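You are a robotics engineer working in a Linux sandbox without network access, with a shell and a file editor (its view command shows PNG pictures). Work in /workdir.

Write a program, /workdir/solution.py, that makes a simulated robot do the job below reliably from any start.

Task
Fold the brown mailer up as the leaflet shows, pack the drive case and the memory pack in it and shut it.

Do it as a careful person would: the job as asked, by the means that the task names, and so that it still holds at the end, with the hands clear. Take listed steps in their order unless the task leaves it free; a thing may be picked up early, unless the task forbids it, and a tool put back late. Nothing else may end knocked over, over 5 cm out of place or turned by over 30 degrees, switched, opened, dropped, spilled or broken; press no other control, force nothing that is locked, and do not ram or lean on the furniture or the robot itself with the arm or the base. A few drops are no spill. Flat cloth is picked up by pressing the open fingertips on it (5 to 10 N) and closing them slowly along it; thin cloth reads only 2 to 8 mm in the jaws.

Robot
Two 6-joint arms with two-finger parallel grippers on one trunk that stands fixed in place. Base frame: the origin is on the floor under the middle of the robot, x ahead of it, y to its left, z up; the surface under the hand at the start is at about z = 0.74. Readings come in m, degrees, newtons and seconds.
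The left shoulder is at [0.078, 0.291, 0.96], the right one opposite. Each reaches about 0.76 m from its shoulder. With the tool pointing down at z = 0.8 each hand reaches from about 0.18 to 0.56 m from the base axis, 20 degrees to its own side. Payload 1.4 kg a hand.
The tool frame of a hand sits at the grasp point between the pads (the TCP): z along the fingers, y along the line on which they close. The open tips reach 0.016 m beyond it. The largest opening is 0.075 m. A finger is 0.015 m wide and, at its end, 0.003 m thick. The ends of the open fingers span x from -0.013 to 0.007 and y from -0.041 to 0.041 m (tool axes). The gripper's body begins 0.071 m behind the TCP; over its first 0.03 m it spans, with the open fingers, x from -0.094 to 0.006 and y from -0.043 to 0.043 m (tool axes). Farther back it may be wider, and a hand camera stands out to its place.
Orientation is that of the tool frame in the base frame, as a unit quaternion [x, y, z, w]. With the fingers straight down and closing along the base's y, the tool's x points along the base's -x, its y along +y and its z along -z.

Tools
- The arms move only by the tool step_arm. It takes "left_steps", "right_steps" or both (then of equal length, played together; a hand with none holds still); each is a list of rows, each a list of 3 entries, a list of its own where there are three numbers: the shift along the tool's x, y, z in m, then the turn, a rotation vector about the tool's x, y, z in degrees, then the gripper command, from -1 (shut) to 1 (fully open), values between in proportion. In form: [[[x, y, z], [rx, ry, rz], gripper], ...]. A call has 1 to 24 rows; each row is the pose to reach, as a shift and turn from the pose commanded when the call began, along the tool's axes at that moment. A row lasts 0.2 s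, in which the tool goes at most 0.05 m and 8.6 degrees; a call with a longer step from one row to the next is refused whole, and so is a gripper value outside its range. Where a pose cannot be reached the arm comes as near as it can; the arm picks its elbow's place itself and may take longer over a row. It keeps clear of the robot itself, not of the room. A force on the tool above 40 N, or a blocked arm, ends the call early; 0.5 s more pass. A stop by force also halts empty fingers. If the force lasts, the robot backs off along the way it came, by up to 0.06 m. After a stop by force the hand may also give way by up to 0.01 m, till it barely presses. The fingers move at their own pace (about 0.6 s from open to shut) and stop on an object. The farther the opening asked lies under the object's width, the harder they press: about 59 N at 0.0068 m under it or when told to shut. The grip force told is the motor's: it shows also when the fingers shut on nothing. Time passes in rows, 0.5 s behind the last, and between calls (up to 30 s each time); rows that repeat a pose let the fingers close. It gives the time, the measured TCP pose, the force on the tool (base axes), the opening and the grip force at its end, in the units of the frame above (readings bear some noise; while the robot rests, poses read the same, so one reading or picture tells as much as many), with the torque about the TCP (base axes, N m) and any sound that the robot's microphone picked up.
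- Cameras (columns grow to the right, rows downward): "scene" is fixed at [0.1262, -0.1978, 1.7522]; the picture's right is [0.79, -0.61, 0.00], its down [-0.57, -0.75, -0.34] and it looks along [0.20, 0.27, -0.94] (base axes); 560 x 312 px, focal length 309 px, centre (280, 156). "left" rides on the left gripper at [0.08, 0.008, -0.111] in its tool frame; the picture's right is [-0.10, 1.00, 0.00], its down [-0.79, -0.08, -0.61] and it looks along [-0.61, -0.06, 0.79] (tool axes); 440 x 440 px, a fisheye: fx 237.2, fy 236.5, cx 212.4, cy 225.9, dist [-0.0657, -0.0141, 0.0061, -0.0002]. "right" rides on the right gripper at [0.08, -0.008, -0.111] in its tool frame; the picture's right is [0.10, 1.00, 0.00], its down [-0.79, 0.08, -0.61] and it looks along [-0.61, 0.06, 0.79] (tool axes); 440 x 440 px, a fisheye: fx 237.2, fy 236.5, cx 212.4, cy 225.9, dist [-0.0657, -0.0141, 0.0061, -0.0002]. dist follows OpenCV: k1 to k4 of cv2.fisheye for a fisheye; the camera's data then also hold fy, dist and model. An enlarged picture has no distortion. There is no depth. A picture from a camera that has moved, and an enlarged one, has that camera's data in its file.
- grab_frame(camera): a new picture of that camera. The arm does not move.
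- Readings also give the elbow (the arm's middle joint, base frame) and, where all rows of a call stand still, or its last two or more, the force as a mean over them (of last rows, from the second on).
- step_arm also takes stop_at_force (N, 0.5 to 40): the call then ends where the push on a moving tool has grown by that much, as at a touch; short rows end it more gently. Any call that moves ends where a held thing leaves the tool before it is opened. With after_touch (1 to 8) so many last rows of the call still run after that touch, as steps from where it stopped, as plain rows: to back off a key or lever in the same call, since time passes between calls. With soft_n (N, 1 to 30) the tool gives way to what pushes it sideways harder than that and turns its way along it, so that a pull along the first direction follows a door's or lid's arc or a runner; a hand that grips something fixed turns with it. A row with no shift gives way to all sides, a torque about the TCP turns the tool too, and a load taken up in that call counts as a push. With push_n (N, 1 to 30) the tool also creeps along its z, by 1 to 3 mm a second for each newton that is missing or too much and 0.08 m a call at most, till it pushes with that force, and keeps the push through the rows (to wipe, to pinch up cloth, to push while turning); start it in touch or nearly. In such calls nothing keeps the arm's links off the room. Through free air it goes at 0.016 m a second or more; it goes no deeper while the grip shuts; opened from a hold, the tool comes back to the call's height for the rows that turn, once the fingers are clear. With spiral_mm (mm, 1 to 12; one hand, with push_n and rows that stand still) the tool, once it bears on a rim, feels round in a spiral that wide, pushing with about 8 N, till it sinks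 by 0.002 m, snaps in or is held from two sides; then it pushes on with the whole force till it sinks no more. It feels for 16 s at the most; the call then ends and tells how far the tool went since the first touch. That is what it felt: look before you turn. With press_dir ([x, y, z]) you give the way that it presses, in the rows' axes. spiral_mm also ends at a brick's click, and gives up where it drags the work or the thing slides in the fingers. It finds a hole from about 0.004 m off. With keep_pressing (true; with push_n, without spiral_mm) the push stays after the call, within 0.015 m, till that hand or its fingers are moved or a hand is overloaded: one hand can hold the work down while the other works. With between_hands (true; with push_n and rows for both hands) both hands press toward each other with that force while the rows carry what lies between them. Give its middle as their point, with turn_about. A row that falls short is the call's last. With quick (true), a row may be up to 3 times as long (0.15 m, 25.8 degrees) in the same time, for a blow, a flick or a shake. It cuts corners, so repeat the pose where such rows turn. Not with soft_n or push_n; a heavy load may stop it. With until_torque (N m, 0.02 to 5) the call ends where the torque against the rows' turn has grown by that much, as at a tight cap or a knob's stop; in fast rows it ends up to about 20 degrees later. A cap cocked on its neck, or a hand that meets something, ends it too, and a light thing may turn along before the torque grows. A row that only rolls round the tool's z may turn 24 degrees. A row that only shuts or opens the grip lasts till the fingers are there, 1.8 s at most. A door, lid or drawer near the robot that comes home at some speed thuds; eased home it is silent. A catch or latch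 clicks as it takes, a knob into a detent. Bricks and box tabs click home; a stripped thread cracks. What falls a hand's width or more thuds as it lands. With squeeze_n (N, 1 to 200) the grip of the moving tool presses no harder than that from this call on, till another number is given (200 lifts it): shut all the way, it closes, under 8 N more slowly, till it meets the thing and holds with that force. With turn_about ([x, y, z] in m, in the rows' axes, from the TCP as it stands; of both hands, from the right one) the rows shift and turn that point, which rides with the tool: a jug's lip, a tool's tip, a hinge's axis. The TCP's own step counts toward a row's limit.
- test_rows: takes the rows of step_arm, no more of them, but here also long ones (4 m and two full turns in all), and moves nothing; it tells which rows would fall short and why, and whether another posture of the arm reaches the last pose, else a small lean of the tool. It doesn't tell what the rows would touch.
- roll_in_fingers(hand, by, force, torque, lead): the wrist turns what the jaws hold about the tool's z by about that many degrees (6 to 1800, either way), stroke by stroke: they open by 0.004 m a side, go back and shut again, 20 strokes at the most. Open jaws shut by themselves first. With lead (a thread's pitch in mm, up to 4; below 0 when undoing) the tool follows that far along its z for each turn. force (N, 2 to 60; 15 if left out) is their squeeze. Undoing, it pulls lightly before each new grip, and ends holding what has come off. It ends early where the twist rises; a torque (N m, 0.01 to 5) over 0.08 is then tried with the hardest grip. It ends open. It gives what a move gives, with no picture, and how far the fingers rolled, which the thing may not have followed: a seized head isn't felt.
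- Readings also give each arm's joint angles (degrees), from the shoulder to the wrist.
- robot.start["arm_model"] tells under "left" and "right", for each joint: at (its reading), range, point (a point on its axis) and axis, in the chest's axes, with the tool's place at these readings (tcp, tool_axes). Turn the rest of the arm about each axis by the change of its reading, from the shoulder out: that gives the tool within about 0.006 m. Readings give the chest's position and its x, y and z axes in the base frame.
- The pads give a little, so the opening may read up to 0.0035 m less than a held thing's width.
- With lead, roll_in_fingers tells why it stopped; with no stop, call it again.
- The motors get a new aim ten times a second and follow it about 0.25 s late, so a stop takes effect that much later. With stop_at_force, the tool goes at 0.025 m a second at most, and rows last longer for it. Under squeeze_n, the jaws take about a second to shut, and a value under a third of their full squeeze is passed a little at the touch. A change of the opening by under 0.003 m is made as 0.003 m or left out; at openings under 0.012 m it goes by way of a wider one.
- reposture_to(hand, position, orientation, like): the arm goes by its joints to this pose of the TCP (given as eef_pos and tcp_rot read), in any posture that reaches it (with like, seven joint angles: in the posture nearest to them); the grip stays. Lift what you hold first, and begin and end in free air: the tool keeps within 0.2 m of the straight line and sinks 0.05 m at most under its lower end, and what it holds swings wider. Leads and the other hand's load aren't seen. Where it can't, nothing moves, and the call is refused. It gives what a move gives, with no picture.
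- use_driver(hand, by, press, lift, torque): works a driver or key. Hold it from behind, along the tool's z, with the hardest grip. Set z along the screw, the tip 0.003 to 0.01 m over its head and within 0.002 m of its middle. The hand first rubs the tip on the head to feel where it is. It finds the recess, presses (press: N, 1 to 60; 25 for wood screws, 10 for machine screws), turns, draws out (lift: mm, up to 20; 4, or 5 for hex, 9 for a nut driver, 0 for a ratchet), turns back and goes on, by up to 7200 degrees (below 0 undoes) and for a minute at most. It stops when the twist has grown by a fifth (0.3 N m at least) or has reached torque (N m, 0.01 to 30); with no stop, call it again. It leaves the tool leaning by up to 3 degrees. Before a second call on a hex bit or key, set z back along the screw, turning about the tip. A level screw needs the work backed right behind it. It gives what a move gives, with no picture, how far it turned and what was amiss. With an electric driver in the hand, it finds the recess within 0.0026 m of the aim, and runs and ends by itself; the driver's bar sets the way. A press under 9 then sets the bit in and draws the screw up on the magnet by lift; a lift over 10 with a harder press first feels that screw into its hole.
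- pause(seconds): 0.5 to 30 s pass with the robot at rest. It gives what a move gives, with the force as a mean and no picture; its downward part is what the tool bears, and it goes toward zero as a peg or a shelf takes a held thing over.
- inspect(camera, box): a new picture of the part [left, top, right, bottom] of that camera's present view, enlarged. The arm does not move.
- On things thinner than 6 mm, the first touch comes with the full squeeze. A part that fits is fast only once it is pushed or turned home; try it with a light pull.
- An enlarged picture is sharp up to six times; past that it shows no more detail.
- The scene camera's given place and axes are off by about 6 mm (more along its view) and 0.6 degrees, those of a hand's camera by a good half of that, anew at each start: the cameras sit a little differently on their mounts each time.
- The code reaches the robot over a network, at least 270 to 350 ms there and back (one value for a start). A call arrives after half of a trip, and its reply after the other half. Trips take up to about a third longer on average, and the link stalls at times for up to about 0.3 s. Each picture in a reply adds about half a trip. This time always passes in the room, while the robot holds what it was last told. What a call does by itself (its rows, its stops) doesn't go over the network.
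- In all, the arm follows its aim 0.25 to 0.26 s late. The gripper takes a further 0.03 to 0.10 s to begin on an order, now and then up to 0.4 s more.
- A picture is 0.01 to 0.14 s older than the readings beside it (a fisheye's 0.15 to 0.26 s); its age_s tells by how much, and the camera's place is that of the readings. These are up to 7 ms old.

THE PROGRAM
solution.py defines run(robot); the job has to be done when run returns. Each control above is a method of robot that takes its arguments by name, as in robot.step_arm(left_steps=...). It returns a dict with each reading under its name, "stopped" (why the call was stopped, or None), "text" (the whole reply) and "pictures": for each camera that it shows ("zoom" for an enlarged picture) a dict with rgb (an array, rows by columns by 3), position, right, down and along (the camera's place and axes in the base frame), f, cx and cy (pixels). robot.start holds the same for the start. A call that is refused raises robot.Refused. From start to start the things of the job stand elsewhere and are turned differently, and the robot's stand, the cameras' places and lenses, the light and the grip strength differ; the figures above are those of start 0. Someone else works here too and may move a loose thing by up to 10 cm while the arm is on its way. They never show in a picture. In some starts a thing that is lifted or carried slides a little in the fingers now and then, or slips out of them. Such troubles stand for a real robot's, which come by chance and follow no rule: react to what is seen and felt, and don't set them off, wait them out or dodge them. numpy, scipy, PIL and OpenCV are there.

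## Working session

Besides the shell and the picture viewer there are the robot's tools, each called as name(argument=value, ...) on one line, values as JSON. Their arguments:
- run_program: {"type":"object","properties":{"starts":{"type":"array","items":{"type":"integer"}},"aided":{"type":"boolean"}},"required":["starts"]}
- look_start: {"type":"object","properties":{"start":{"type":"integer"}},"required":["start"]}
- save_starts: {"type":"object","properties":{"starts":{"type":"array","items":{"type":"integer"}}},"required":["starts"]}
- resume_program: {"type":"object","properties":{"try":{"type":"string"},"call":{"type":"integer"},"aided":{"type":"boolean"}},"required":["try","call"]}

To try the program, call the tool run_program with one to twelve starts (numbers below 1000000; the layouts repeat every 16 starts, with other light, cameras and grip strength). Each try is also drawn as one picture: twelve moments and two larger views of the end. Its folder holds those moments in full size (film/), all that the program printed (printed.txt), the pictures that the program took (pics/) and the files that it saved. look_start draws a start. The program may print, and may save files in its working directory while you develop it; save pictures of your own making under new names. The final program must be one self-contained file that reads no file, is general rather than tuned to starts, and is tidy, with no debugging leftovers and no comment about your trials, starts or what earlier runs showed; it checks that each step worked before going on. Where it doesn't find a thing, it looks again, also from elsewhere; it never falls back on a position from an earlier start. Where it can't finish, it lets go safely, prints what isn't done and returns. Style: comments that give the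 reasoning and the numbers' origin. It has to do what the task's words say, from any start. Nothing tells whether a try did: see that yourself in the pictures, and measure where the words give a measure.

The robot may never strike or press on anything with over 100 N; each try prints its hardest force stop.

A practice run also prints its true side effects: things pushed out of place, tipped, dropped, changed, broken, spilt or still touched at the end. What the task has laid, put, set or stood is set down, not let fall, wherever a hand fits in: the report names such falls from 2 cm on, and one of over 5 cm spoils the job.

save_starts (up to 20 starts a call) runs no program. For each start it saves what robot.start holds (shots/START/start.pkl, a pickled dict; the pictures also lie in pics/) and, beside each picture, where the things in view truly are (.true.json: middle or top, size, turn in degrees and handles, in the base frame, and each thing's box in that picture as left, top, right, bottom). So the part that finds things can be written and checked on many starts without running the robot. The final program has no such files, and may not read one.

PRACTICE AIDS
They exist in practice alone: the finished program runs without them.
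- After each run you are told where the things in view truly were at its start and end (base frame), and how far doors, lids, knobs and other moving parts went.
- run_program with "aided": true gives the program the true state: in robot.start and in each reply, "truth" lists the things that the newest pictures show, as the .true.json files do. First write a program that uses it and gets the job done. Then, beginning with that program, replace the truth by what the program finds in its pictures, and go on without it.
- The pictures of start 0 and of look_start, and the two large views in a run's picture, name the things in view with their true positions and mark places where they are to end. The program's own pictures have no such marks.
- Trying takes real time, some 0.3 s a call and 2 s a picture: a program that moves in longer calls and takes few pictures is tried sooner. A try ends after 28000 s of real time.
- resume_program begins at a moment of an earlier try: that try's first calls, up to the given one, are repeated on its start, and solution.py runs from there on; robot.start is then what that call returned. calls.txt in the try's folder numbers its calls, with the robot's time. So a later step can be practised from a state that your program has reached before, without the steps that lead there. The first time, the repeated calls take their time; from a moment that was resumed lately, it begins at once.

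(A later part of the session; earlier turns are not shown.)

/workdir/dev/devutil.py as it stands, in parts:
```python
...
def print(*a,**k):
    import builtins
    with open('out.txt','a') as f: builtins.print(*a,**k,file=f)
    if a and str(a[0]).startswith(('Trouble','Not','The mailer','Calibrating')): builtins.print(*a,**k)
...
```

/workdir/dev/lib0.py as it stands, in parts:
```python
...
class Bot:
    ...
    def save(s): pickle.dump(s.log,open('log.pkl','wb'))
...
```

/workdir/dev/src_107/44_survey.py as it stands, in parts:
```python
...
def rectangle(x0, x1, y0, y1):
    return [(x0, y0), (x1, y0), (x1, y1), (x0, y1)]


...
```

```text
truly, at the end (base frame, m): brown mailer middle [0.439, 0.002, 0.741], turned -89.0 degrees; brown mailer right wall top middle [0.44, -0.089, 0.802], turned to 91.1 degrees (shut 90.0, open 0.0); brown mailer right outer wall middle [0.44, -0.092, 0.772], turned to 89.5 degrees (shut 90.0, open 0.0); brown mailer right lid wing middle [0.441, -0.081, 0.778], turned to 89.8 degrees (shut 90.0, open 0.0); brown mailer right inner wall middle [0.44, -0.085, 0.772], turned to 88.2 degrees (shut 90.0, open 0.0); brown mailer left wall top middle [0.438, 0.092, 0.802], turned to 93.6 degrees (shut 90.0, open 0.0); brown mailer left outer wall middle [0.438, 0.095, 0.772], turned to 89.6 degrees (shut 90.0, open 0.0); brown mailer left inner wall middle [0.438, 0.088, 0.772], turned to 85.7 degrees (shut 90.0, open 0.0); brown mailer left lid wing middle [0.439, 0.083, 0.778], turned to 90.4 degrees (shut 90.0, open 0.0); brown mailer lid middle [0.439, 0.002, 0.8], turned to 91.3 degrees (shut 90.0, open 0.0); brown mailer back wall middle [0.492, 0.002, 0.772], turned to 91.2 degrees (shut 90.0, open 0.0); brown mailer tuck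 flap middle [0.388, 0.001, 0.771], turned to 88.3 degrees (shut 90.0, open 0.0); brown mailer front wall middle [0.385, 0.001, 0.772], turned to 89.2 degrees (shut 90.0, open 0.0); mailer leaflet middle [0.761, -0.103, 0.873], turned -91.0 degrees
truly, parts that move: brown mailer right front ear turns from 90 (shut) to 0 (open) degrees: -0 at the start, -20.8 to 143.2 on the way, 89.5 at the end; brown mailer right outer wall turns from 90 (shut) to 0 (open) degrees: -0 at the start, -0 to 90.4 on the way, 89.5 at the end; brown mailer right wall top turns from 90 (shut) to 0 (open) degrees: 0 at the start, 0 to 99 on the way, 91.1 at the end; brown mailer front wall turns from 90 (shut) to 0 (open) degrees: 0 at the start, 0 to 143.9 on the way, 89.2 at the end; brown mailer right inner wall turns from 90 (shut) to 0 (open) degrees: 0 at the start, 0 to 106.9 on the way, 88.2 at the end; brown mailer left front ear turns from 90 (shut) to 0 (open) degrees: -0 at the start, -20.8 to 142.3 on the way, 89.5 at the end; brown mailer left wall top turns from 90 (shut) to 0 (open) degrees: 0 at the start, 0 to 99.1 on the way, 93.6 at the end; brown mailer left outer wall turns from 90 (shut) to 0 (open) degrees: -0 at the start, -0.1 to 90.4 on the way, 89.6 at the end
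The mailer is folded, packed and shut.

start 85012: the program ran to its end; ended at 973 s after 470 calls; force stops 0; side effects: none; picture: runs/108_start85012/film.png
truly, at the start (base frame, m): brown mailer middle [0.452, -0.068, 0.741], turned -100.0 degrees; drive case middle [0.388, 0.338, 0.748], turned 136.0 degrees; brown mailer inside top [0.456, -0.069, 0.743], turned -100.0 degrees; memory pack middle [0.543, -0.32, 0.748], turned -102.0 degrees; brown mailer right inner wall middle [0.418, -0.256, 0.741], turned to 0.0 degrees (shut 90.0, open 0.0); brown mailer right wall top middle [0.424, -0.224, 0.741], turned to 0.0 degrees (shut 90.0, open 0.0); brown mailer right outer wall middle [0.43, -0.19, 0.741], turned to -0.0 degrees (shut 90.0, open 0.0); brown mailer right front ear middle [0.35, -0.166, 0.741], turned to -0.0 degrees (shut 90.0, open 0.0); purple lead middle [0.59, -0.818, 0.743]; yellow plug middle [0.696, -0.64, 0.745], turned -83.0 degrees
truly, at the end (base frame, m): brown mailer right wall top middle [0.431, -0.094, 0.802], turned to 91.8 degrees (shut 90.0, open 0.0); brown mailer right outer wall middle [0.431, -0.097, 0.772], turned to 89.6 degrees (shut 90.0, open 0.0); brown mailer right lid wing middle [0.431, -0.085, 0.778], turned to 90.1 degrees (shut 90.0, open 0.0); brown mailer right inner wall middle [0.43, -0.09, 0.772], turned to 87.5 degrees (shut 90.0, open 0.0); brown mailer left wall top middle [0.427, 0.087, 0.802], turned to 91.8 degrees (shut 90.0, open 0.0); brown mailer left outer wall middle [0.427, 0.09, 0.772], turned to 89.6 degrees (shut 90.0, open 0.0); brown mailer left inner wall middle [0.428, 0.083, 0.772], turned to 87.5 degrees (shut 90.0, open 0.0); brown mailer left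 lid wing middle [0.429, 0.079, 0.778], turned to 89.0 degrees (shut 90.0, open 0.0); brown mailer lid middle [0.429, -0.003, 0.8], turned to 91.3 degrees (shut 90.0, open 0.0); brown mailer back wall middle [0.482, -0.003, 0.772], turned to 91.2 degrees (shut 90.0, open 0.0); brown mailer tuck flap middle [0.378, -0.004, 0.771], turned to 88.3 degrees (shut 90.0, open 0.0); brown mailer front wall middle [0.375, -0.004, 0.772], turned to 89.2 degrees (shut 90.0, open 0.0); mailer leaflet middle [0.822, 0.072, 0.873], turned -82.0 degrees
truly, parts that move: brown mailer right inner wall turns from 90 (shut) to 0 (open) degrees: 0 at the start, 0 to 110.4 on the way, 87.5 at the end; brown mailer right wall top turns from 90 (shut) to 0 (open) degrees: 0 at the start, 0 to 99.9 on the way, 91.8 at the end; brown mailer right outer wall turns from 90 (shut) to 0 (open) degrees: -0 at the start, -0 to 90.5 on the way, 89.6 at the end; brown mailer right front ear turns from 90 (shut) to 0 (open) degrees: -0 at the start, -23.4 to 140.7 on the way, 89.5 at the end; brown mailer right back ear turns from 90 (shut) to 0 (open) degrees: 0 at the start, -22.4 to 139.7 on the way, 89.5 at the end; brown mailer left inner wall turns from 90 (shut) to 0 (open) degrees: 0 at the start, 0 to 108.7 on the way, 87.5 at the end; brown mailer left front ear turns from 90 (shut) to 0 (open) degrees: -0 at the start, -23.4 to 140.8 on the way, 89.5 at the end; brown mailer left outer wall turns from 90 (shut) to 0 (open) degrees: -0 at the start, -0.1 to 90.4 on the way, 89.6 at the end
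The mailer is folded, packed and shut.

start 96005: the program ran to its end; ended at 897 s after 457 calls; force stops 0; side effects: none; picture: runs/108_start96005/film.png
truly, at the start (base frame, m): brown mailer middle [0.444, -0.136, 0.741], turned -117.0 degrees; drive case middle [0.498, 0.332, 0.748], turned -114.0 degrees; brown mailer inside top [0.448, -0.137, 0.743], turned -117.0 degrees; memory pack middle [0.502, -0.405, 0.748], turned 39.0 degrees; brown mailer right inner wall middle [0.356, -0.305, 0.741], turned to 0.0 degrees (shut 90.0, open 0.0); brown mailer right wall top middle [0.371, -0.276, 0.741], turned to 0.0 degrees (shut 90.0, open 0.0); brown mailer right outer wall middle [0.387, -0.246, 0.741], turned to -0.0 degrees (shut 90.0, open 0.0); brown mailer right back ear middle [0.465, -0.275, 0.741], turned to 0.0 degrees (shut 90.0, open 0.0); brown mailer right front ear middle [0.318, -0.198, 0.741], turned to -0.0 degrees (shut 90.0, open 0.0); brown mailer right lid wing middle [0.545, -0.306, 0.741], turned to 0.0 degrees (shut 90.0, open 0.0)
truly, at the end (base frame, m): brown mailer middle [0.437, -0.003, 0.741], turned -91.0 degrees; brown mailer right wall top middle [0.435, -0.094, 0.802], turned to 91.9 degrees (shut 90.0, open 0.0); brown mailer right outer wall middle [0.435, -0.097, 0.772], turned to 89.6 degrees (shut 90.0, open 0.0); brown mailer right lid wing middle [0.436, -0.086, 0.778], turned to 89.4 degrees (shut 90.0, open 0.0); brown mailer right inner wall middle [0.435, -0.09, 0.772], turned to 87.4 degrees (shut 90.0, open 0.0); brown mailer left wall top middle [0.44, 0.087, 0.802], turned to 93.6 degrees (shut 90.0, open 0.0); brown mailer left outer wall middle [0.44, 0.09, 0.772],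 turned to 89.6 degrees (shut 90.0, open 0.0); brown mailer left inner wall middle [0.44, 0.083, 0.772], turned to 85.7 degrees (shut 90.0, open 0.0); brown mailer left lid wing middle [0.44, 0.079, 0.778], turned to 89.0 degrees (shut 90.0, open 0.0); brown mailer lid middle [0.438, -0.003, 0.8], turned to 91.3 degrees (shut 90.0, open 0.0); brown mailer back wall middle [0.491, -0.005, 0.772], turned to 91.2 degrees (shut 90.0, open 0.0); brown mailer tuck flap middle [0.386, -0.002, 0.771], turned to 88.3 degrees (shut 90.0, open 0.0); brown mailer front wall middle [0.383, -0.002, 0.772], turned to 89.2 degrees (shut 90.0, open 0.0); mailer leaflet middle [0.874, -0.073, 0.873], turned -87.0 degrees
truly, parts that move: brown mailer right inner wall turns from 90 (shut) to 0 (open) degrees: 0 at the start, 0 to 105.2 on the way, 87.4 at the end; brown mailer right wall top turns from 90 (shut) to 0 (open) degrees: 0 at the start, 0 to 99.9 on the way, 91.9 at the end; brown mailer right outer wall turns from 90 (shut) to 0 (open) degrees: -0 at the start, -0 to 90.4 on the way, 89.6 at the end; brown mailer right back ear turns from 90 (shut) to 0 (open) degrees: 0 at the start, -22.9 to 140.6 on the way, 89.5 at the end; brown mailer right front ear turns from 90 (shut) to 0 (open) degrees: -0 at the start, -22.8 to 137.8 on the way, 89.5 at the end; brown mailer right lid wing turns from 90 (shut) to 0 (open) degrees: 0 at the start, 0 to 152.6 on the way, 89.4 at the end; brown mailer front wall turns from 90 (shut) to 0 (open) degrees: 0 at the start, 0 to 144.6 on the way, 89.2 at the end; brown mailer back wall turns from 90 (shut) to 0 (open) degrees: -0 at the start, -0.1 to 146 on the way, 91.2 at the end
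The mailer is folded, packed and shut.

start 107014: the program ran to its end; ended at 922 s after 459 calls; force stops 0; side effects: none; picture: runs/108_start107014/film.png
truly, at the start (base frame, m): brown mailer middle [0.401, -0.096, 0.741], turned -101.0 degrees; drive case middle [0.413, 0.238, 0.748], turned 92.0 degrees; brown mailer inside top [0.405, -0.097, 0.743], turned -101.0 degrees; memory pack middle [0.429, -0.375, 0.748], turned -172.0 degrees; brown mailer right wall top middle [0.372, -0.251, 0.741], turned to 0.0 degrees (shut 90.0, open 0.0); brown mailer right outer wall middle [0.378, -0.218, 0.741], turned to -0.0 degrees (shut 90.0, open 0.0); brown mailer right inner wall middle [0.366, -0.284, 0.741], turned to 0.0 degrees (shut 90.0, open 0.0); brown mailer left front ear middle [0.34, 0.031, 0.741], turned to -0.0 degrees (shut 90.0, open 0.0); brown mailer right back ear middle [0.462, -0.223, 0.741], turned to 0.0 degrees (shut 90.0, open 0.0); brown mailer right front ear middle [0.298, -0.193, 0.741], turned to -0.0 degrees (shut 90.0, open 0.0); brown mailer front wall middle [0.318, -0.081, 0.741], turned to 0.0 degrees (shut 90.0, open 0.0); brown mailer left outer wall middle [0.424, 0.026, 0.741], turned to -0.0 degrees (shut 90.0, open 0.0); brown mailer left wall top middle [0.43, 0.059, 0.741], turned to 0.0 degrees (shut 90.0, open 0.0); brown mailer back wall middle [0.484, -0.112, 0.741], turned to -0.0 degrees (shut 90.0, open 0.0); brown mailer right lid wing middle [0.547, -0.23, 0.741], turned to 0.0 degrees (shut 90.0, open 0.0); brown mailer left inner wall middle [0.436, 0.092, 0.741], turned to 0.0 degrees (shut 90.0, open 0.0)
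truly, at the end (base frame, m): brown mailer right wall top middle [0.427, -0.09, 0.802], turned to 91.3 degrees (shut 90.0, open 0.0); brown mailer right outer wall middle [0.427, -0.093, 0.772], turned to 89.5 degrees (shut 90.0, open 0.0); brown mailer right inner wall middle [0.427, -0.086, 0.772], turned to 88.0 degrees (shut 90.0, open 0.0); brown mailer right lid wing middle [0.428, -0.081, 0.778], turned to 91.5 degrees (shut 90.0, open 0.0); brown mailer left wall top middle [0.425, 0.09, 0.802], turned to 93.6 degrees (shut 90.0, open 0.0); brown mailer left outer wall middle [0.425, 0.094, 0.772], turned to 89.6 degrees (shut 90.0, open 0.0); brown mailer left inner wall middle [0.425, 0.086, 0.772], turned to 85.7 degrees (shut 90.0, open 0.0); brown mailer left lid wing middle [0.426, 0.082, 0.778], turned to 91.4 degrees (shut 90.0, open 0.0); brown mailer lid middle [0.426, 0.0, 0.8], turned to 91.3 degrees (shut 90.0, open 0.0); brown mailer back wall middle [0.479, 0.001, 0.772], turned to 91.2 degrees (shut 90.0, open 0.0); brown mailer tuck flap middle [0.375, 0.0, 0.771], turned to 88.3 degrees (shut 90.0, open 0.0); brown mailer front wall middle [0.372, 0.0, 0.772], turned to 89.2 degrees (shut 90.0, open 0.0); mailer leaflet middle [0.797, -0.062, 0.873], turned -91.0 degrees
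truly, parts that move: brown mailer right wall top turns from 90 (shut) to 0 (open) degrees: 0 at the start, -0.1 to 98.9 on the way, 91.3 at the end; brown mailer right outer wall turns from 90 (shut) to 0 (open) degrees: -0 at the start, -0 to 90.4 on the way, 89.5 at the end; brown mailer right inner wall turns from 90 (shut) to 0 (open) degrees: 0 at the start, -0.1 to 110.9 on the way, 88 at the end; brown mailer left front ear turns from 90 (shut) to 0 (open) degrees: -0 at the start, -18.5 to 141.3 on the way, 89.5 at the end; brown mailer right back ear turns from 90 (shut) to 0 (open) degrees: 0 at the start, -23.5 to 140.5 on the way, 89.5 at the end; brown mailer right front ear turns from 90 (shut) to 0 (open) degrees: -0 at the start, -18.5 to 140.8 on the way, 89.5 at the end; brown mailer front wall turns from 90 (shut) to 0 (open) degrees: 0 at the start, 0 to 143 on the way, 89.2 at the end; brown mailer left outer wall turns from 90 (shut) to 0 (open) degrees: -0 at the start, -0.1 to 90.4 on the way, 89.6 at the end
The mailer is folded, packed and shut.

start 118007: the program ran to its end; ended at 925 s after 471 calls; force stops 0; side effects: none; picture: runs/108_start118007/film.png
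truly, at the start (base frame, m): brown mailer middle [0.348, -0.015, 0.741], turned -97.0 degrees; drive case middle [0.354, 0.273, 0.748], turned 0.0 degrees; brown mailer inside top [0.352, -0.016, 0.743], turned -97.0 degrees; memory pack middle [0.382, -0.293, 0.748], turned -162.0 degrees; brown mailer right inner wall middle [0.323, -0.205, 0.741], turned to 0.0 degrees (shut 90.0, open 0.0); brown mailer right wall top middle [0.328, -0.172, 0.741], turned to 0.0 degrees (shut 90.0, open 0.0); brown mailer right outer wall middle [0.332, -0.138, 0.741], turned to -0.0 degrees (shut 90.0, open 0.0); brown mailer right back ear middle [0.416, -0.139, 0.741], turned to 0.0 degrees (shut 90.0, open 0.0); brown mailer right front ear middle [0.251, -0.117, 0.741], turned to -0.0 degrees (shut 90.0, open 0.0); brown mailer left front ear middle [0.28, 0.109, 0.741], turned to -0.0 degrees (shut 90.0, open 0.0); brown mailer front wall middle [0.265, -0.004, 0.741], turned to 0.0 degrees (shut 90.0, open 0.0); brown mailer left outer wall middle [0.364, 0.108, 0.741], turned to -0.0 degrees (shut 90.0, open 0.0); brown mailer right lid wing middle [0.501, -0.14, 0.741], turned to 0.0 degrees (shut 90.0, open 0.0); brown mailer left wall top middle [0.369, 0.142, 0.741], turned to 0.0 degrees (shut 90.0, open 0.0); brown mailer left inner wall middle [0.373, 0.174, 0.741], turned to 0.0 degrees (shut 90.0, open 0.0); brown mailer back wall middle [0.432, -0.026, 0.741], turned to -0.0 degrees (shut 90.0, open 0.0)
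truly, at the end (base frame, m): brown mailer middle [0.432, 0.006, 0.741], turned -90.0 degrees; brown mailer right wall top middle [0.432, -0.084, 0.802], turned to 91.6 degrees (shut 90.0, open 0.0); brown mailer right outer wall middle [0.432, -0.088, 0.772], turned to 89.6 degrees (shut 90.0, open 0.0); brown mailer right lid wing middle [0.433, -0.076, 0.778], turned to 90.5 degrees (shut 90.0, open 0.0); brown mailer right inner wall middle [0.432, -0.081, 0.772], turned to 87.7 degrees (shut 90.0, open 0.0); brown mailer left wall top middle [0.431, 0.096, 0.802], turned to 93.6 degrees (shut 90.0, open 0.0); brown mailer right front ear middle [0.402, -0.084, 0.771], turned to 89.5 degrees (shut 90.0, open 0.0); brown mailer left outer wall middle [0.431, 0.099, 0.772], turned to 89.6 degrees (shut 90.0, open 0.0); brown mailer left inner wall middle [0.431, 0.092, 0.772], turned to 85.7 degrees (shut 90.0, open 0.0); brown mailer left lid wing middle [0.432, 0.088, 0.778], turned to 90.1 degrees (shut 90.0, open 0.0); brown mailer lid middle [0.432, 0.006, 0.8], turned to 91.3 degrees (shut 90.0, open 0.0); brown mailer back wall middle [0.485, 0.006, 0.772], turned to 91.2 degrees (shut 90.0, open 0.0); brown mailer tuck flap middle [0.38, 0.006, 0.771], turned to 88.3 degrees (shut 90.0, open 0.0); brown mailer front wall middle [0.377, 0.006, 0.772], turned to 89.2 degrees (shut 90.0, open 0.0); mailer leaflet middle [0.733, 0.055, 0.873], turned -85.0 degrees
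truly, parts that move: brown mailer right inner wall turns from 90 (shut) to 0 (open) degrees: 0 at the start, 0 to 110 on the way, 87.7 at the end; brown mailer right wall top turns from 90 (shut) to 0 (open) degrees: 0 at the start, 0 to 99.8 on the way, 91.6 at the end; brown mailer right outer wall turns from 90 (shut) to 0 (open) degrees: -0 at the start, -0 to 90.4 on the way, 89.6 at the end; brown mailer right back ear turns from 90 (shut) to 0 (open) degrees: 0 at the start, -23.9 to 142.4 on the way, 89.5 at the end; brown mailer right front ear turns from 90 (shut) to 0 (open) degrees: -0 at the start, -22.2 to 138.7 on the way, 89.5 at the end; brown mailer left front ear turns from 90 (shut) to 0 (open) degrees: -0 at the start, -22.2 to 140.6 on the way, 89.5 at the end; brown mailer front wall turns from 90 (shut) to 0 (open) degrees: 0 at the start, 0 to 144.5 on the way, 89.2 at the end; brown mailer left outer wall turns from 90 (shut) to 0 (open) degrees: -0 at the start, -0.1 to 90.4 on the way, 89.6 at the end
The mailer is folded, packed and shut.

start 129016: the program ran to its end; ended at 918 s after 454 calls; force stops 0; side effects: none; picture: runs/108_start129016/film.png
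truly, at the start (base frame, m): brown mailer middle [0.458, -0.07, 0.741], turned -81.0 degrees; drive case middle [0.533, 0.308, 0.748], turned 57.0 degrees; brown mailer inside top [0.462, -0.069, 0.743], turned -81.0 degrees; memory pack middle [0.542, -0.396, 0.748], turned 146.0 degrees; brown mailer left front ear middle [0.358, 0.029, 0.741], turned to -0.0 degrees (shut 90.0, open 0.0); brown mailer left inner wall middle [0.427, 0.119, 0.741], turned to 0.0 degrees (shut 90.0, open 0.0); brown mailer left wall top middle [0.433, 0.086, 0.741], turned to 0.0 degrees (shut 90.0, open 0.0); brown mailer left outer wall middle [0.438, 0.053, 0.741], turned to -0.0 degrees (shut 90.0, open 0.0); brown mailer front wall middle [0.375, -0.083, 0.741], turned to 0.0 degrees (shut 90.0, open 0.0); brown mailer right front ear middle [0.394, -0.195, 0.741], turned to -0.0 degrees (shut 90.0, open 0.0); brown mailer left back ear middle [0.522, 0.056, 0.741], turned to 0.0 degrees (shut 90.0, open 0.0); brown mailer right outer wall middle [0.478, -0.192, 0.741], turned to -0.0 degrees (shut 90.0, open 0.0); brown mailer right wall top middle [0.484, -0.226, 0.741], turned to 0.0 degrees (shut 90.0, open 0.0); brown mailer right inner wall middle [0.489, -0.258, 0.741], turned to 0.0 degrees (shut 90.0, open 0.0); brown mailer back wall middle [0.542, -0.056, 0.741], turned to -0.0 degrees (shut 90.0, open 0.0); brown mailer left lid wing middle [0.607, 0.06, 0.741], turned to 0.0 degrees (shut 90.0, open 0.0)
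truly, at the end (base frame, m): brown mailer middle [0.425, 0.002, 0.741], turned -89.0 degrees; brown mailer right wall top middle [0.426, -0.088, 0.802], turned to 91.3 degrees (shut 90.0, open 0.0); brown mailer right outer wall middle [0.426, -0.091, 0.772], turned to 89.5 degrees (shut 90.0, open 0.0); brown mailer right lid wing middle [0.427, -0.08, 0.778], turned to 89.0 degrees (shut 90.0, open 0.0); brown mailer right inner wall middle [0.426, -0.084, 0.772], turned to 88.0 degrees (shut 90.0, open 0.0); brown mailer left wall top middle [0.424, 0.093, 0.803], turned to 90.4 degrees (shut 90.0, open 0.0); brown mailer left outer wall middle [0.424, 0.096, 0.772], turned to 89.5 degrees (shut 90.0, open 0.0); brown mailer left inner wall middle [0.424, 0.089, 0.772], turned to 88.9 degrees (shut 90.0, open 0.0); brown mailer left lid wing middle [0.425, 0.084, 0.778], turned to 91.8 degrees (shut 90.0, open 0.0); brown mailer lid middle [0.425, 0.002, 0.8], turned to 91.3 degrees (shut 90.0, open 0.0); brown mailer back wall middle [0.478, 0.003, 0.772], turned to 91.2 degrees (shut 90.0, open 0.0); brown mailer tuck flap middle [0.373, 0.002, 0.771], turned to 88.3 degrees (shut 90.0, open 0.0); brown mailer front wall middle [0.37, 0.002, 0.772], turned to 89.2 degrees (shut 90.0, open 0.0); mailer leaflet middle [0.9, -0.077, 0.873], turned -94.0 degrees
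truly, parts that move: brown mailer left front ear turns from 90 (shut) to 0 (open) degrees: -0 at the start, -24.6 to 140.5 on the way, 89.5 at the end; brown mailer left inner wall turns from 90 (shut) to 0 (open) degrees: 0 at the start, 0 to 110.5 on the way, 88.9 at the end; brown mailer left wall top turns from 90 (shut) to 0 (open) degrees: 0 at the start, 0 to 97.9 on the way, 90.4 at the end; brown mailer left outer wall turns from 90 (shut) to 0 (open) degrees: -0 at the start, -0.1 to 90.5 on the way, 89.5 at the end; brown mailer front wall turns from 90 (shut) to 0 (open) degrees: 0 at the start, 0 to 145.2 on the way, 89.2 at the end; brown mailer right front ear turns from 90 (shut) to 0 (open) degrees: -0 at the start, -24.6 to 143.1 on the way, 89.5 at the end; brown mailer left back ear turns from 90 (shut) to 0 (open) degrees: 0 at the start, -21.1 to 142.6 on the way, 89.5 at the end; brown mailer right outer wall turns from 90 (shut) to 0 (open) degrees: -0 at the start, -0 to 90.5 on the way, 89.5 at the end
The mailer is folded, packed and shut.

start 140009: the program ran to its end; ended at 998 s after 480 calls; force stops 0; side effects: none; picture: runs/108_start140009/film.png
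truly, at the start (base frame, m): brown mailer middle [0.341, -0.098, 0.741], turned -129.0 degrees; drive case middle [0.426, 0.233, 0.748], turned 14.0 degrees; brown mailer inside top [0.344, -0.101, 0.743], turned -129.0 degrees; memory pack middle [0.328, -0.467, 0.748], turned -17.0 degrees; brown mailer right back ear middle [0.333, -0.239, 0.741], turned to 0.0 degrees (shut 90.0, open 0.0); brown mailer right outer wall middle [0.262, -0.194, 0.741], turned to -0.0 degrees (shut 90.0, open 0.0); brown mailer right wall top middle [0.241, -0.221, 0.741], turned to 0.0 degrees (shut 90.0, open 0.0); brown mailer right inner wall middle [0.22, -0.246, 0.741], turned to 0.0 degrees (shut 90.0, open 0.0); brown mailer right lid wing middle [0.405, -0.286, 0.741], turned to 0.0 degrees (shut 90.0, open 0.0); brown mailer back wall middle [0.406, -0.152, 0.741], turned to -0.0 degrees (shut 90.0, open 0.0); brown mailer right front ear middle [0.204, -0.134, 0.741], turned to -0.0 degrees (shut 90.0, open 0.0); brown mailer lid middle [0.47, -0.204, 0.741], turned to -0.0 degrees (shut 90.0, open 0.0); brown mailer front wall middle [0.276, -0.045, 0.741], turned to 0.0 degrees (shut 90.0, open 0.0); brown mailer tuck flap middle [0.532, -0.255, 0.741], turned to -0.0 degrees (shut 90.0, open 0.0); brown mailer left back ear middle [0.477, -0.063, 0.741], turned to 0.0 degrees (shut 90.0, open 0.0); brown mailer left lid wing middle [0.537, -0.124, 0.741], turned to 0.0 degrees (shut 90.0, open 0.0)
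truly, at the end (base frame, m): brown mailer right wall top middle [0.434, -0.092, 0.802], turned to 91.7 degrees (shut 90.0, open 0.0); brown mailer right outer wall middle [0.434, -0.095, 0.772], turned to 89.5 degrees (shut 90.0, open 0.0); brown mailer right lid wing middle [0.435, -0.083, 0.778], turned to 90.0 degrees (shut 90.0, open 0.0); brown mailer right inner wall middle [0.434, -0.088, 0.772], turned to 87.7 degrees (shut 90.0, open 0.0); brown mailer left wall top middle [0.431, 0.089, 0.802], turned to 93.5 degrees (shut 90.0, open 0.0); brown mailer left outer wall middle [0.431, 0.092, 0.772], turned to 89.6 degrees (shut 90.0, open 0.0); brown mailer left inner wall middle [0.431, 0.085, 0.772], turned to 85.8 degrees (shut 90.0, open 0.0); brown mailer left lid wing middle [0.432, 0.081, 0.778], turned to 89.9 degrees (shut 90.0, open 0.0); brown mailer lid middle [0.433, -0.001, 0.8], turned to 91.3 degrees (shut 90.0, open 0.0); brown mailer back wall middle [0.486, 0.0, 0.772], turned to 91.2 degrees (shut 90.0, open 0.0); mailer leaflet middle [0.723, -0.141, 0.873], turned -98.0 degrees; brown mailer tuck flap middle [0.381, -0.002, 0.771], turned to 88.3 degrees (shut 90.0, open 0.0); brown mailer front wall middle [0.378, -0.002, 0.772], turned to 89.2 degrees (shut 90.0, open 0.0)
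truly, parts that move: brown mailer right back ear turns from 90 (shut) to 0 (open) degrees: 0 at the start, -23.2 to 145.7 on the way, 89.5 at the end; brown mailer right outer wall turns from 90 (shut) to 0 (open) degrees: -0 at the start, -0 to 90.4 on the way, 89.5 at the end; brown mailer right wall top turns from 90 (shut) to 0 (open) degrees: 0 at the start, 0 to 99.2 on the way, 91.7 at the end; brown mailer right inner wall turns from 90 (shut) to 0 (open) degrees: 0 at the start, 0 to 108.7 on the way, 87.7 at the end; brown mailer right lid wing turns from 90 (shut) to 0 (open) degrees: 0 at the start, 0 to 151.8 on the way, 90 at the end; brown mailer back wall turns from 90 (shut) to 0 (open) degrees: -0 at the start, -0.1 to 146.1 on the way, 91.2 at the end; brown mailer right front ear turns from 90 (shut) to 0 (open) degrees: -0 at the start, -25.3 to 139.5 on the way, 89.5 at the end; brown mailer lid turns from 90 (shut) to 0 (open) degrees: -0 at the start, -2 to 91.3 on the way, 91.3 at the end
The mailer is folded, packed and shut.

start 151018: the program ran to its end; ended at 951 s after 463 calls; force stops 0; side effects: none; picture: runs/108_start151018/film.png
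truly, at the start (base frame, m): brown mailer middle [0.337, 0.064, 0.741], turned -111.0 degrees; drive case middle [0.361, 0.39, 0.748], turned -6.0 degrees; brown mailer inside top [0.341, 0.062, 0.743], turned -111.0 degrees; memory pack middle [0.409, -0.26, 0.748], turned 80.0 degrees; brown mailer right outer wall middle [0.293, -0.052, 0.741], turned to -0.0 degrees (shut 90.0, open 0.0); brown mailer left front ear middle [0.3, 0.2, 0.741], turned to -0.0 degrees (shut 90.0, open 0.0); brown mailer right wall top middle [0.281, -0.084, 0.741], turned to 0.0 degrees (shut 90.0, open 0.0); brown mailer right back ear middle [0.375, -0.072, 0.741], turned to 0.0 degrees (shut 90.0, open 0.0); brown mailer right inner wall middle [0.269, -0.115, 0.741], turned to 0.0 degrees (shut 90.0, open 0.0); brown mailer left wall top middle [0.393, 0.211, 0.741], turned to 0.0 degrees (shut 90.0, open 0.0); brown mailer left outer wall middle [0.381, 0.18, 0.741], turned to -0.0 degrees (shut 90.0, open 0.0); brown mailer left inner wall middle [0.405, 0.242, 0.741], turned to 0.0 degrees (shut 90.0, open 0.0); brown mailer right front ear middle [0.219, -0.013, 0.741], turned to -0.0 degrees (shut 90.0, open 0.0); brown mailer right lid wing middle [0.457, -0.093, 0.741], turned to 0.0 degrees (shut 90.0, open 0.0); brown mailer back wall middle [0.416, 0.034, 0.741], turned to -0.0 degrees (shut 90.0, open 0.0); brown mailer front wall middle [0.258, 0.094, 0.741], turned to 0.0 degrees (shut 90.0, open 0.0)
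truly, at the end (base frame, m): brown mailer middle [0.429, -0.005, 0.741], turned -88.0 degrees; brown mailer right wall top middle [0.432, -0.095, 0.802], turned to 91.6 degrees (shut 90.0, open 0.0); brown mailer right outer wall middle [0.432, -0.098, 0.772], turned to 89.5 degrees (shut 90.0, open 0.0); brown mailer right lid wing middle [0.433, -0.087, 0.778], turned to 89.7 degrees (shut 90.0, open 0.0); brown mailer right inner wall middle [0.432, -0.091, 0.772], turned to 87.7 degrees (shut 90.0, open 0.0); brown mailer left wall top middle [0.425, 0.086, 0.802], turned to 92.8 degrees (shut 90.0, open 0.0); brown mailer left outer wall middle [0.425, 0.089, 0.772], turned to 89.6 degrees (shut 90.0, open 0.0); brown mailer left inner wall middle [0.426, 0.082, 0.772], turned to 86.6 degrees (shut 90.0, open 0.0); brown mailer left lid wing middle [0.427, 0.077, 0.778], turned to 90.0 degrees (shut 90.0, open 0.0); brown mailer left front ear middle [0.395, 0.084, 0.771], turned to 89.5 degrees (shut 90.0, open 0.0); brown mailer lid middle [0.429, -0.005, 0.8], turned to 91.3 degrees (shut 90.0, open 0.0); brown mailer back wall middle [0.482, -0.003, 0.772], turned to 91.2 degrees (shut 90.0, open 0.0); brown mailer tuck flap middle [0.377, -0.007, 0.771], turned to 88.3 degrees (shut 90.0, open 0.0); brown mailer front wall middle [0.374, -0.007, 0.772], turned to 89.2 degrees (shut 90.0, open 0.0); mailer leaflet middle [0.747, 0.03, 0.873], turned -89.0 degrees
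truly, parts that move: brown mailer right outer wall turns from 90 (shut) to 0 (open) degrees: -0 at the start, -0 to 90.4 on the way, 89.5 at the end; brown mailer left front ear turns from 90 (shut) to 0 (open) degrees: -0 at the start, -23.6 to 141 on the way, 89.5 at the end; brown mailer right wall top turns from 90 (shut) to 0 (open) degrees: 0 at the start, 0 to 99.7 on the way, 91.6 at the end; brown mailer right back ear turns from 90 (shut) to 0 (open) degrees: 0 at the start, -24.4 to 146.7 on the way, 89.5 at the end; brown mailer right inner wall turns from 90 (shut) to 0 (open) degrees: 0 at the start, 0 to 106.5 on the way, 87.7 at the end; brown mailer left wall top turns from 90 (shut) to 0 (open) degrees: 0 at the start, 0 to 98.7 on the way, 92.8 at the end; brown mailer left outer wall turns from 90 (shut) to 0 (open) degrees: -0 at the start, -0.1 to 90.5 on the way, 89.6 at the end; brown mailer left inner wall turns from 90 (shut) to 0 (open) degrees: 0 at the start, 0 to 111.9 on the way, 86.6 at the end
The mailer is folded, packed and shut.

start 162011: the program ran to its end; ended at 946 s after 463 calls; force stops 0; side effects: none; picture: runs/108_start162011/film.png
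truly, at the start (base frame, m): brown mailer middle [0.366, -0.089, 0.741], turned -58.0 degrees; drive case middle [0.458, 0.315, 0.748], turned 44.0 degrees; brown mailer inside top [0.37, -0.087, 0.743], turned -58.0 degrees; memory pack middle [0.424, -0.356, 0.748], turned -37.0 degrees; brown mailer left inner wall middle [0.265, 0.073, 0.741], turned to 0.0 degrees (shut 90.0, open 0.0); brown mailer left wall top middle [0.283, 0.044, 0.741], turned to 0.0 degrees (shut 90.0, open 0.0); brown mailer left back ear middle [0.377, 0.051, 0.741], turned to 0.0 degrees (shut 90.0, open 0.0); brown mailer left outer wall middle [0.301, 0.016, 0.741], turned to -0.0 degrees (shut 90.0, open 0.0); brown mailer left lid wing middle [0.453, 0.088, 0.741], turned to 0.0 degrees (shut 90.0, open 0.0); brown mailer left front ear middle [0.236, -0.037, 0.741], turned to -0.0 degrees (shut 90.0, open 0.0); brown mailer back wall middle [0.438, -0.045, 0.741], turned to -0.0 degrees (shut 90.0, open 0.0); brown mailer lid middle [0.508, -0.001, 0.741], turned to -0.0 degrees (shut 90.0, open 0.0); brown mailer front wall middle [0.295, -0.134, 0.741], turned to 0.0 degrees (shut 90.0, open 0.0); brown mailer tuck flap middle [0.575, 0.041, 0.741], turned to -0.0 degrees (shut 90.0, open 0.0); brown mailer right back ear middle [0.497, -0.142, 0.741], turned to 0.0 degrees (shut 90.0, open 0.0); brown mailer right lid wing middle [0.564, -0.089, 0.741], turned to 0.0 degrees (shut 90.0, open 0.0)
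truly, at the end (base frame, m): brown mailer right wall top middle [0.426, -0.088, 0.802], turned to 92.0 degrees (shut 90.0, open 0.0); brown mailer right outer wall middle [0.426, -0.091, 0.772], turned to 89.6 degrees (shut 90.0, open 0.0); brown mailer right lid wing middle [0.427, -0.08, 0.778], turned to 90.0 degrees (shut 90.0, open 0.0); brown mailer left wall top middle [0.427, 0.093, 0.802], turned to 93.6 degrees (shut 90.0, open 0.0); brown mailer left outer wall middle [0.427, 0.096, 0.772], turned to 89.6 degrees (shut 90.0, open 0.0); brown mailer left inner wall middle [0.427, 0.089, 0.772], turned to 85.7 degrees (shut 90.0, open 0.0); brown mailer left lid wing middle [0.427, 0.084, 0.778], turned to 91.6 degrees (shut 90.0, open 0.0); brown mailer lid middle [0.427, 0.002, 0.8], turned to 91.2 degrees (shut 90.0, open 0.0); brown mailer back wall middle [0.48, 0.002, 0.772], turned to 91.2 degrees (shut 90.0, open 0.0); brown mailer tuck flap middle [0.375, 0.003, 0.771], turned to 88.3 degrees (shut 90.0, open 0.0); brown mailer front wall middle [0.372, 0.003, 0.772], turned to 89.2 degrees (shut 90.0, open 0.0); mailer leaflet middle [0.792, 0.071, 0.873], turned -85.0 degrees
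truly, parts that move: brown mailer left inner wall turns from 90 (shut) to 0 (open) degrees: 0 at the start, 0 to 108.8 on the way, 85.7 at the end; brown mailer left wall top turns from 90 (shut) to 0 (open) degrees: 0 at the start, 0 to 98.3 on the way, 93.6 at the end; brown mailer left back ear turns from 90 (shut) to 0 (open) degrees: 0 at the start, -25.3 to 138.9 on the way, 89.5 at the end; brown mailer left outer wall turns from 90 (shut) to 0 (open) degrees: -0 at the start, -0.1 to 90.5 on the way, 89.6 at the end; brown mailer left lid wing turns from 90 (shut) to 0 (open) degrees: 0 at the start, 0 to 154.5 on the way, 91.6 at the end; brown mailer left front ear turns from 90 (shut) to 0 (open) degrees: -0 at the start, -22.6 to 141.6 on the way, 89.5 at the end; brown mailer back wall turns from 90 (shut) to 0 (open) degrees: -0 at the start, -0.1 to 146.9 on the way, 91.2 at the end; brown mailer lid turns from 90 (shut) to 0 (open) degrees: -0 at the start, -1.5 to 91.3 on the way, 91.2 at the end
The mailer is folded, packed and shut.
```

```bash
cd /workdir; ls runs | grep ^108; ls runs/108_start41008 runs/108_start41008/pics runs/108_start41008/film; cat runs/108_start41008/printed.txt; cat dev/mont.py; wc -l solution.py
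```

```text
108_start107014
108_start118007
108_start129016
108_start140009
108_start151018
108_start162011
108_start41008
108_start52001
108_start63010
108_start74003
108_start85012
108_start96005
runs/108_start41008:
calls.txt
film
film.png
pics
printed.txt
solution.py

runs/108_start41008/film:
00_0s.png
01_35s.png
02_71s.png
03_100s.png
04_147s.png
05_213s.png
06_335s.png
07_464s.png
08_602s.png
09_707s.png
10_833s.png
11_929s.png

runs/108_start41008/pics:
000_left.json
000_left.png
000_right.json
000_right.png
000_scene.json
000_scene.png
002_scene.json
002_scene.png
004_left.json
004_left.png
007_left.json
007_left.png
009_left.json
009_left.png
012_left.json
012_left.png
015_left.json
015_left.png
017_left.json
017_left.png
020_left.json
020_left.png
024_right.json
024_right.png
026_right.json
026_right.png
029_right.json
029_right.png
031_right.json
031_right.png
034_right.json
034_right.png
036_right.json
036_right.png
039_right.json
039_right.png
043_left.json
043_left.png
044_zoom.json
044_zoom.png
045_scene.json
045_scene.png
049_right.json
049_right.png
050_zoom.json
050_zoom.png
051_scene.json
051_scene.png
053_scene.json
053_scene.png
054_scene.json
054_scene.png
056_right.json
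056_right.png
077_zoom.json
077_zoom.png
078_left.json
078_left.png
080_right.json
080_right.png
085_zoom.json
085_zoom.png
086_left.json
086_left.png
087_right.json
087_right.png
091_zoom.json
091_zoom.png
092_left.json
092_left.png
093_right.json
093_right.png
098_zoom.json
098_zoom.png
099_left.json
099_left.png
100_right.json
100_right.png
112_zoom.json
112_zoom.png
113_left.json
113_left.png
114_right.json
114_right.png
123_zoom.json
123_zoom.png
124_left.json
124_left.png
125_right.json
125_right.png
134_zoom.json
134_zoom.png
136_left.json
136_left.png
137_right.json
137_right.png
140_zoom.json
140_zoom.png
141_left.json
141_left.png
142_right.json
142_right.png
160_zoom.json
160_zoom.png
161_left.json
161_left.png
162_right.json
162_right.png
168_zoom.json
168_zoom.png
169_left.json
169_left.png
170_right.json
170_right.png
187_zoom.json
187_zoom.png
188_left.json
188_left.png
189_right.json
189_right.png
194_zoom.json
194_zoom.png
195_left.json
195_left.png
196_right.json
196_right.png
199_zoom.json
199_zoom.png
200_left.json
200_left.png
201_right.json
201_right.png
207_zoom.json
207_zoom.png
208_left.json
208_left.png
209_right.json
209_right.png
215_zoom.json
215_zoom.png
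216_left.json
216_left.png
217_right.json
217_right.png
220_zoom.json
220_zoom.png
221_left.json
221_left.png
223_right.json
223_right.png
227_zoom.json
227_zoom.png
228_left.json
228_left.png
229_right.json
229_right.png
250_zoom.json
250_zoom.png
251_left.json
251_left.png
252_right.json
252_right.png
255_zoom.json
255_zoom.png
256_left.json
256_left.png
257_right.json
257_right.png
263_zoom.json
263_zoom.png
264_left.json
264_left.png
265_right.json
265_right.png
270_zoom.json
270_zoom.png
271_left.json
271_left.png
272_right.json
272_right.png
279_zoom.json
279_zoom.png
280_left.json
280_left.png
281_right.json
281_right.png
284_zoom.json
284_zoom.png
285_left.json
285_left.png
286_right.json
286_right.png
330_zoom.json
330_zoom.png
331_left.json
331_left.png
332_right.json
332_right.png
334_right.json
334_right.png
346_zoom.json
346_zoom.png
347_left.json
347_left.png
348_right.json
348_right.png
371_zoom.json
371_zoom.png
372_left.json
372_left.png
373_right.json
373_right.png
374_right.json
374_right.png
378_left.json
378_left.png
389_zoom.json
389_zoom.png
390_left.json
390_left.png
391_right.json
391_right.png
410_zoom.json
410_zoom.png
411_left.json
411_left.png
412_right.json
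412_right.png
413_left.json
413_left.png
417_zoom.json
417_zoom.png
418_left.json
418_left.png
419_right.json
419_right.png
426_zoom.json
426_zoom.png
427_left.json
427_left.png
428_right.json
428_right.png
443_zoom.json
443_zoom.png
444_left.json
444_left.png
445_right.json
445_right.png
449_zoom.json
449_zoom.png
450_left.json
450_left.png
451_right.json
451_right.png
466_zoom.json
466_zoom.png
467_left.json
467_left.png
468_right.json
468_right.png
481_zoom.json
481_zoom.png
482_left.json
482_left.png
483_right.json
483_right.png
494_zoom.json
494_zoom.png
495_left.json
495_left.png
496_right.json
496_right.png
512_zoom.json
512_zoom.png
513_left.json
513_left.png
514_right.json
514_right.png
The mailer is folded, packed and shut.
#!/usr/bin/env python3
"""montage: mont.py out.png cols scale file..."""
import sys, os
from PIL import Image, ImageDraw
def mont(out, cols, scale, fs):
    ims=[Image.open(f).convert('RGB') for f in fs]
    ims=[i.resize((int(i.width*scale),int(i.height*scale)),Image.LANCZOS) for i in ims]
    rows=[ims[i:i+cols] for i in range(0,len(ims),cols)]
    W=max(sum(i.width for i in r) for r in rows); H=sum(max(i.height for i in r) for r in rows)
    M=Image.new('RGB',(W,H)); y=0; k=0
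    d=ImageDraw.Draw(M)
    for r in rows:
        x=0
        for i in r:
            M.paste(i,(x,y)); d.rectangle([x,y,x+6*len(os.path.basename(fs[k]))-18,y+11],fill=(0,0,0)); d.text((x+2,y),os.path.basename(fs[k])[:-4],fill=(255,255,0)); x+=i.width; k+=1
        y+=max(i.height for i in r)
    M.save(out)
if __name__=='__main__':
    mont(sys.argv[1],int(sys.argv[2]),float(sys.argv[3]),sys.argv[4:])
2507 solution.py
```

```bash
cd /workdir; cd runs/108_start41008/pics; python3 /workdir/dev/mont.py /tmp/m1.png 4 0.5 410_zoom.png 417_zoom.png 426_zoom.png 443_zoom.png 449_zoom.png 466_zoom.png 494_zoom.png 512_zoom.png; python3 -c "
from PIL import Image
print(Image.open('417_zoom.png').size, Image.open('/tmp/m1.png').size)"; cmp /workdir/solution.py /workdir/runs/108_start41008/solution.py && echo same
```

```text
(560, 312) (1120, 312)
same
```

View /tmp/m1.png

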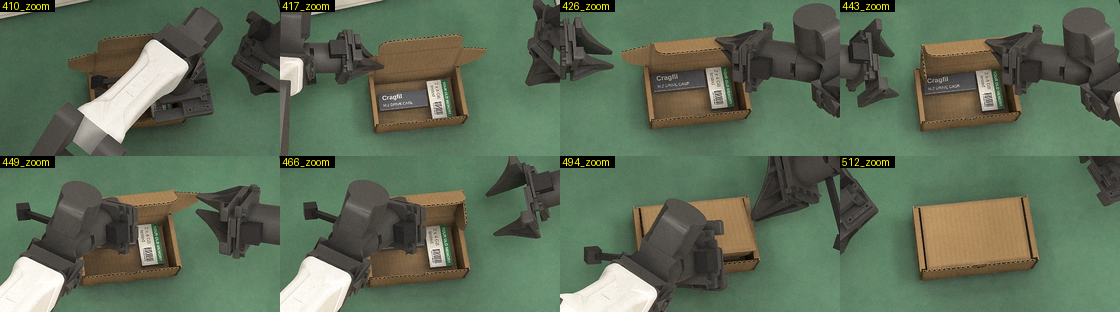

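```bash
cd /workdir; cat > dev/packed.py <<'E'
#!/usr/bin/env python3
"""packed.py RUN out.png: for each try the first enlarged view after packing, and the last one."""
import sys,glob,os
from PIL import Image, ImageDraw
run=sys.argv[1]
ds=sorted(glob.glob(f'/workdir/runs/{run}_start*'),key=lambda d:int(d.split('start')[-1]))
T=[]
for d in ds:
    fs=sorted(glob.glob(d+'/pics/*.png'),key=lambda f:int(os.path.basename(f).split('_')[0]))
    kinds=[os.path.basename(f).split('_')[1][:-4] for f in fs]
    # last lone hand picture (not part of zoom,left,right)
    lone=[i for i,k in enumerate(kinds) if k!='zoom' and not (k=='left' and kinds[i-1]=='zoom') and not (k=='right' and kinds[i-1]=='left' and kinds[i-2]=='zoom')]
    z=[i for i,k in enumerate(kinds) if k=='zoom']
    a=[i for i in z if i>lone[-1]]
    a=a[0] if a else z[-1]
    ims=[Image.open(fs[i]).convert('RGB').crop((130,50,430,300)) for i in (a,z[-1])]
    t=Image.new('RGB',(600,250)); t.paste(ims[0],(0,0)); t.paste(ims[1],(300,0))
    t=t.resize((480,200),Image.LANCZOS)
    dr=ImageDraw.Draw(t); dr.rectangle([0,0,60,11],fill=(0,0,0)); dr.text((2,0),d.split('start')[-1],fill=(255,255,0))
    T.append(t)
M=Image.new('RGB',(484*3,204*((len(T)+2)//3)))
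for i,t in enumerate(T): M.paste(t,(484*(i%3),204*(i//3)))
M.save(sys.argv[2])
E
python3 dev/packed.py 108 /tmp/m2.png
```

```text
(no output)
```

View /tmp/m2.png

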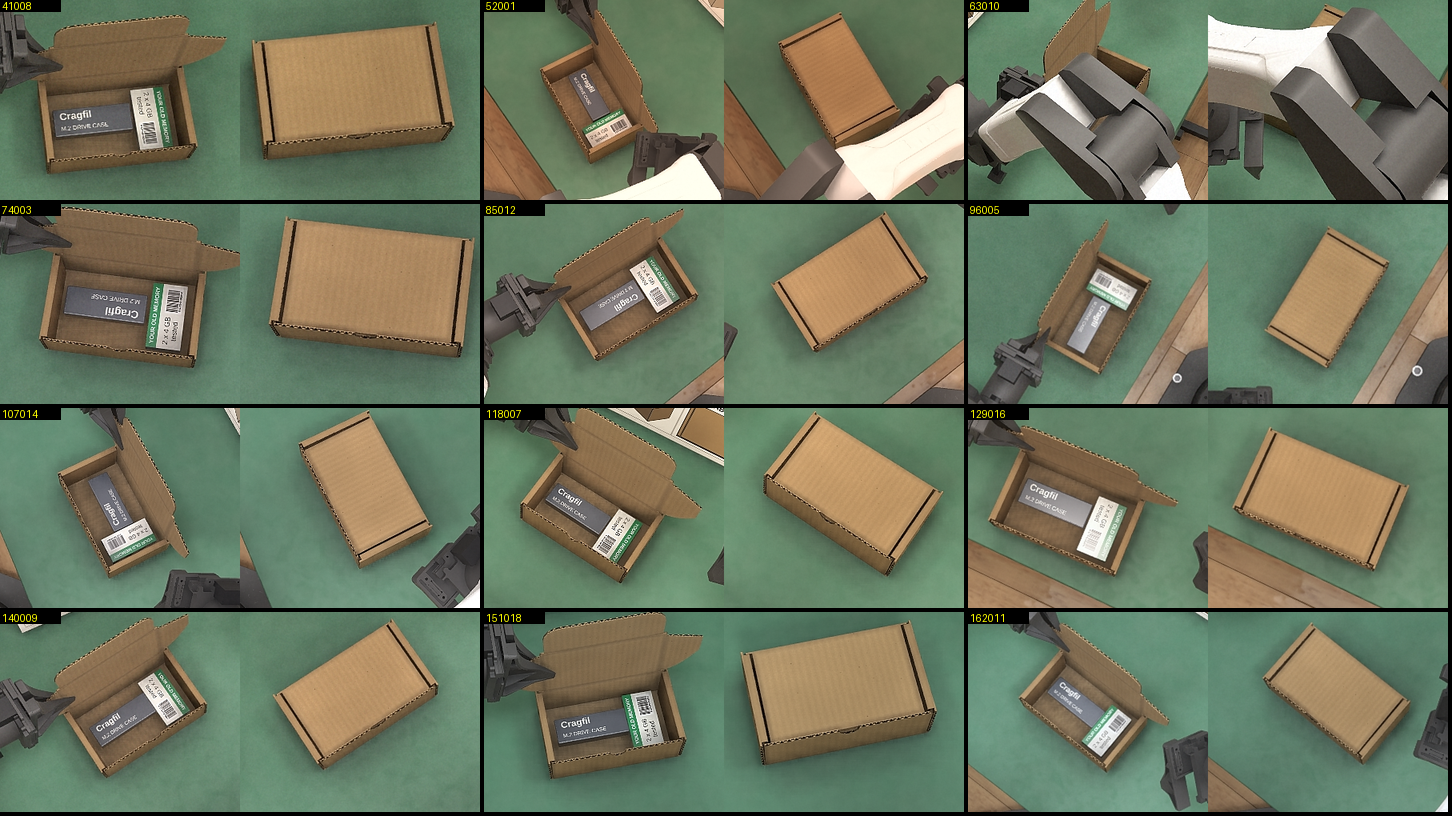

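```bash
cd /workdir/runs/108_start63010/pics; L=$(ls *_left.png *_right.png | sort -n | tail -21 | tr '\n' ' '); echo $L; set -- $L; python3 /workdir/dev/mont.py /tmp/m3.png 5 0.65 $1 $2 $3 ${20} ${21}; python3 -c "
for s in (173004,184013,195006,206015,217020,228029,239038,250047,261058,272069,283081,294086): print(s,s%16)"
```

```text
438_left.png 439_right.png 458_left.png 459_right.png 460_left.png 465_left.png 466_right.png 474_left.png 475_right.png 490_left.png 491_right.png 497_left.png 498_right.png 513_left.png 514_right.png 529_left.png 530_right.png 541_left.png 542_right.png 559_left.png 560_right.png
173004 12
184013 13
195006 14
206015 15
217020 12
228029 13
239038 14
250047 15
261058 2
272069 5
283081 9
294086 6
```

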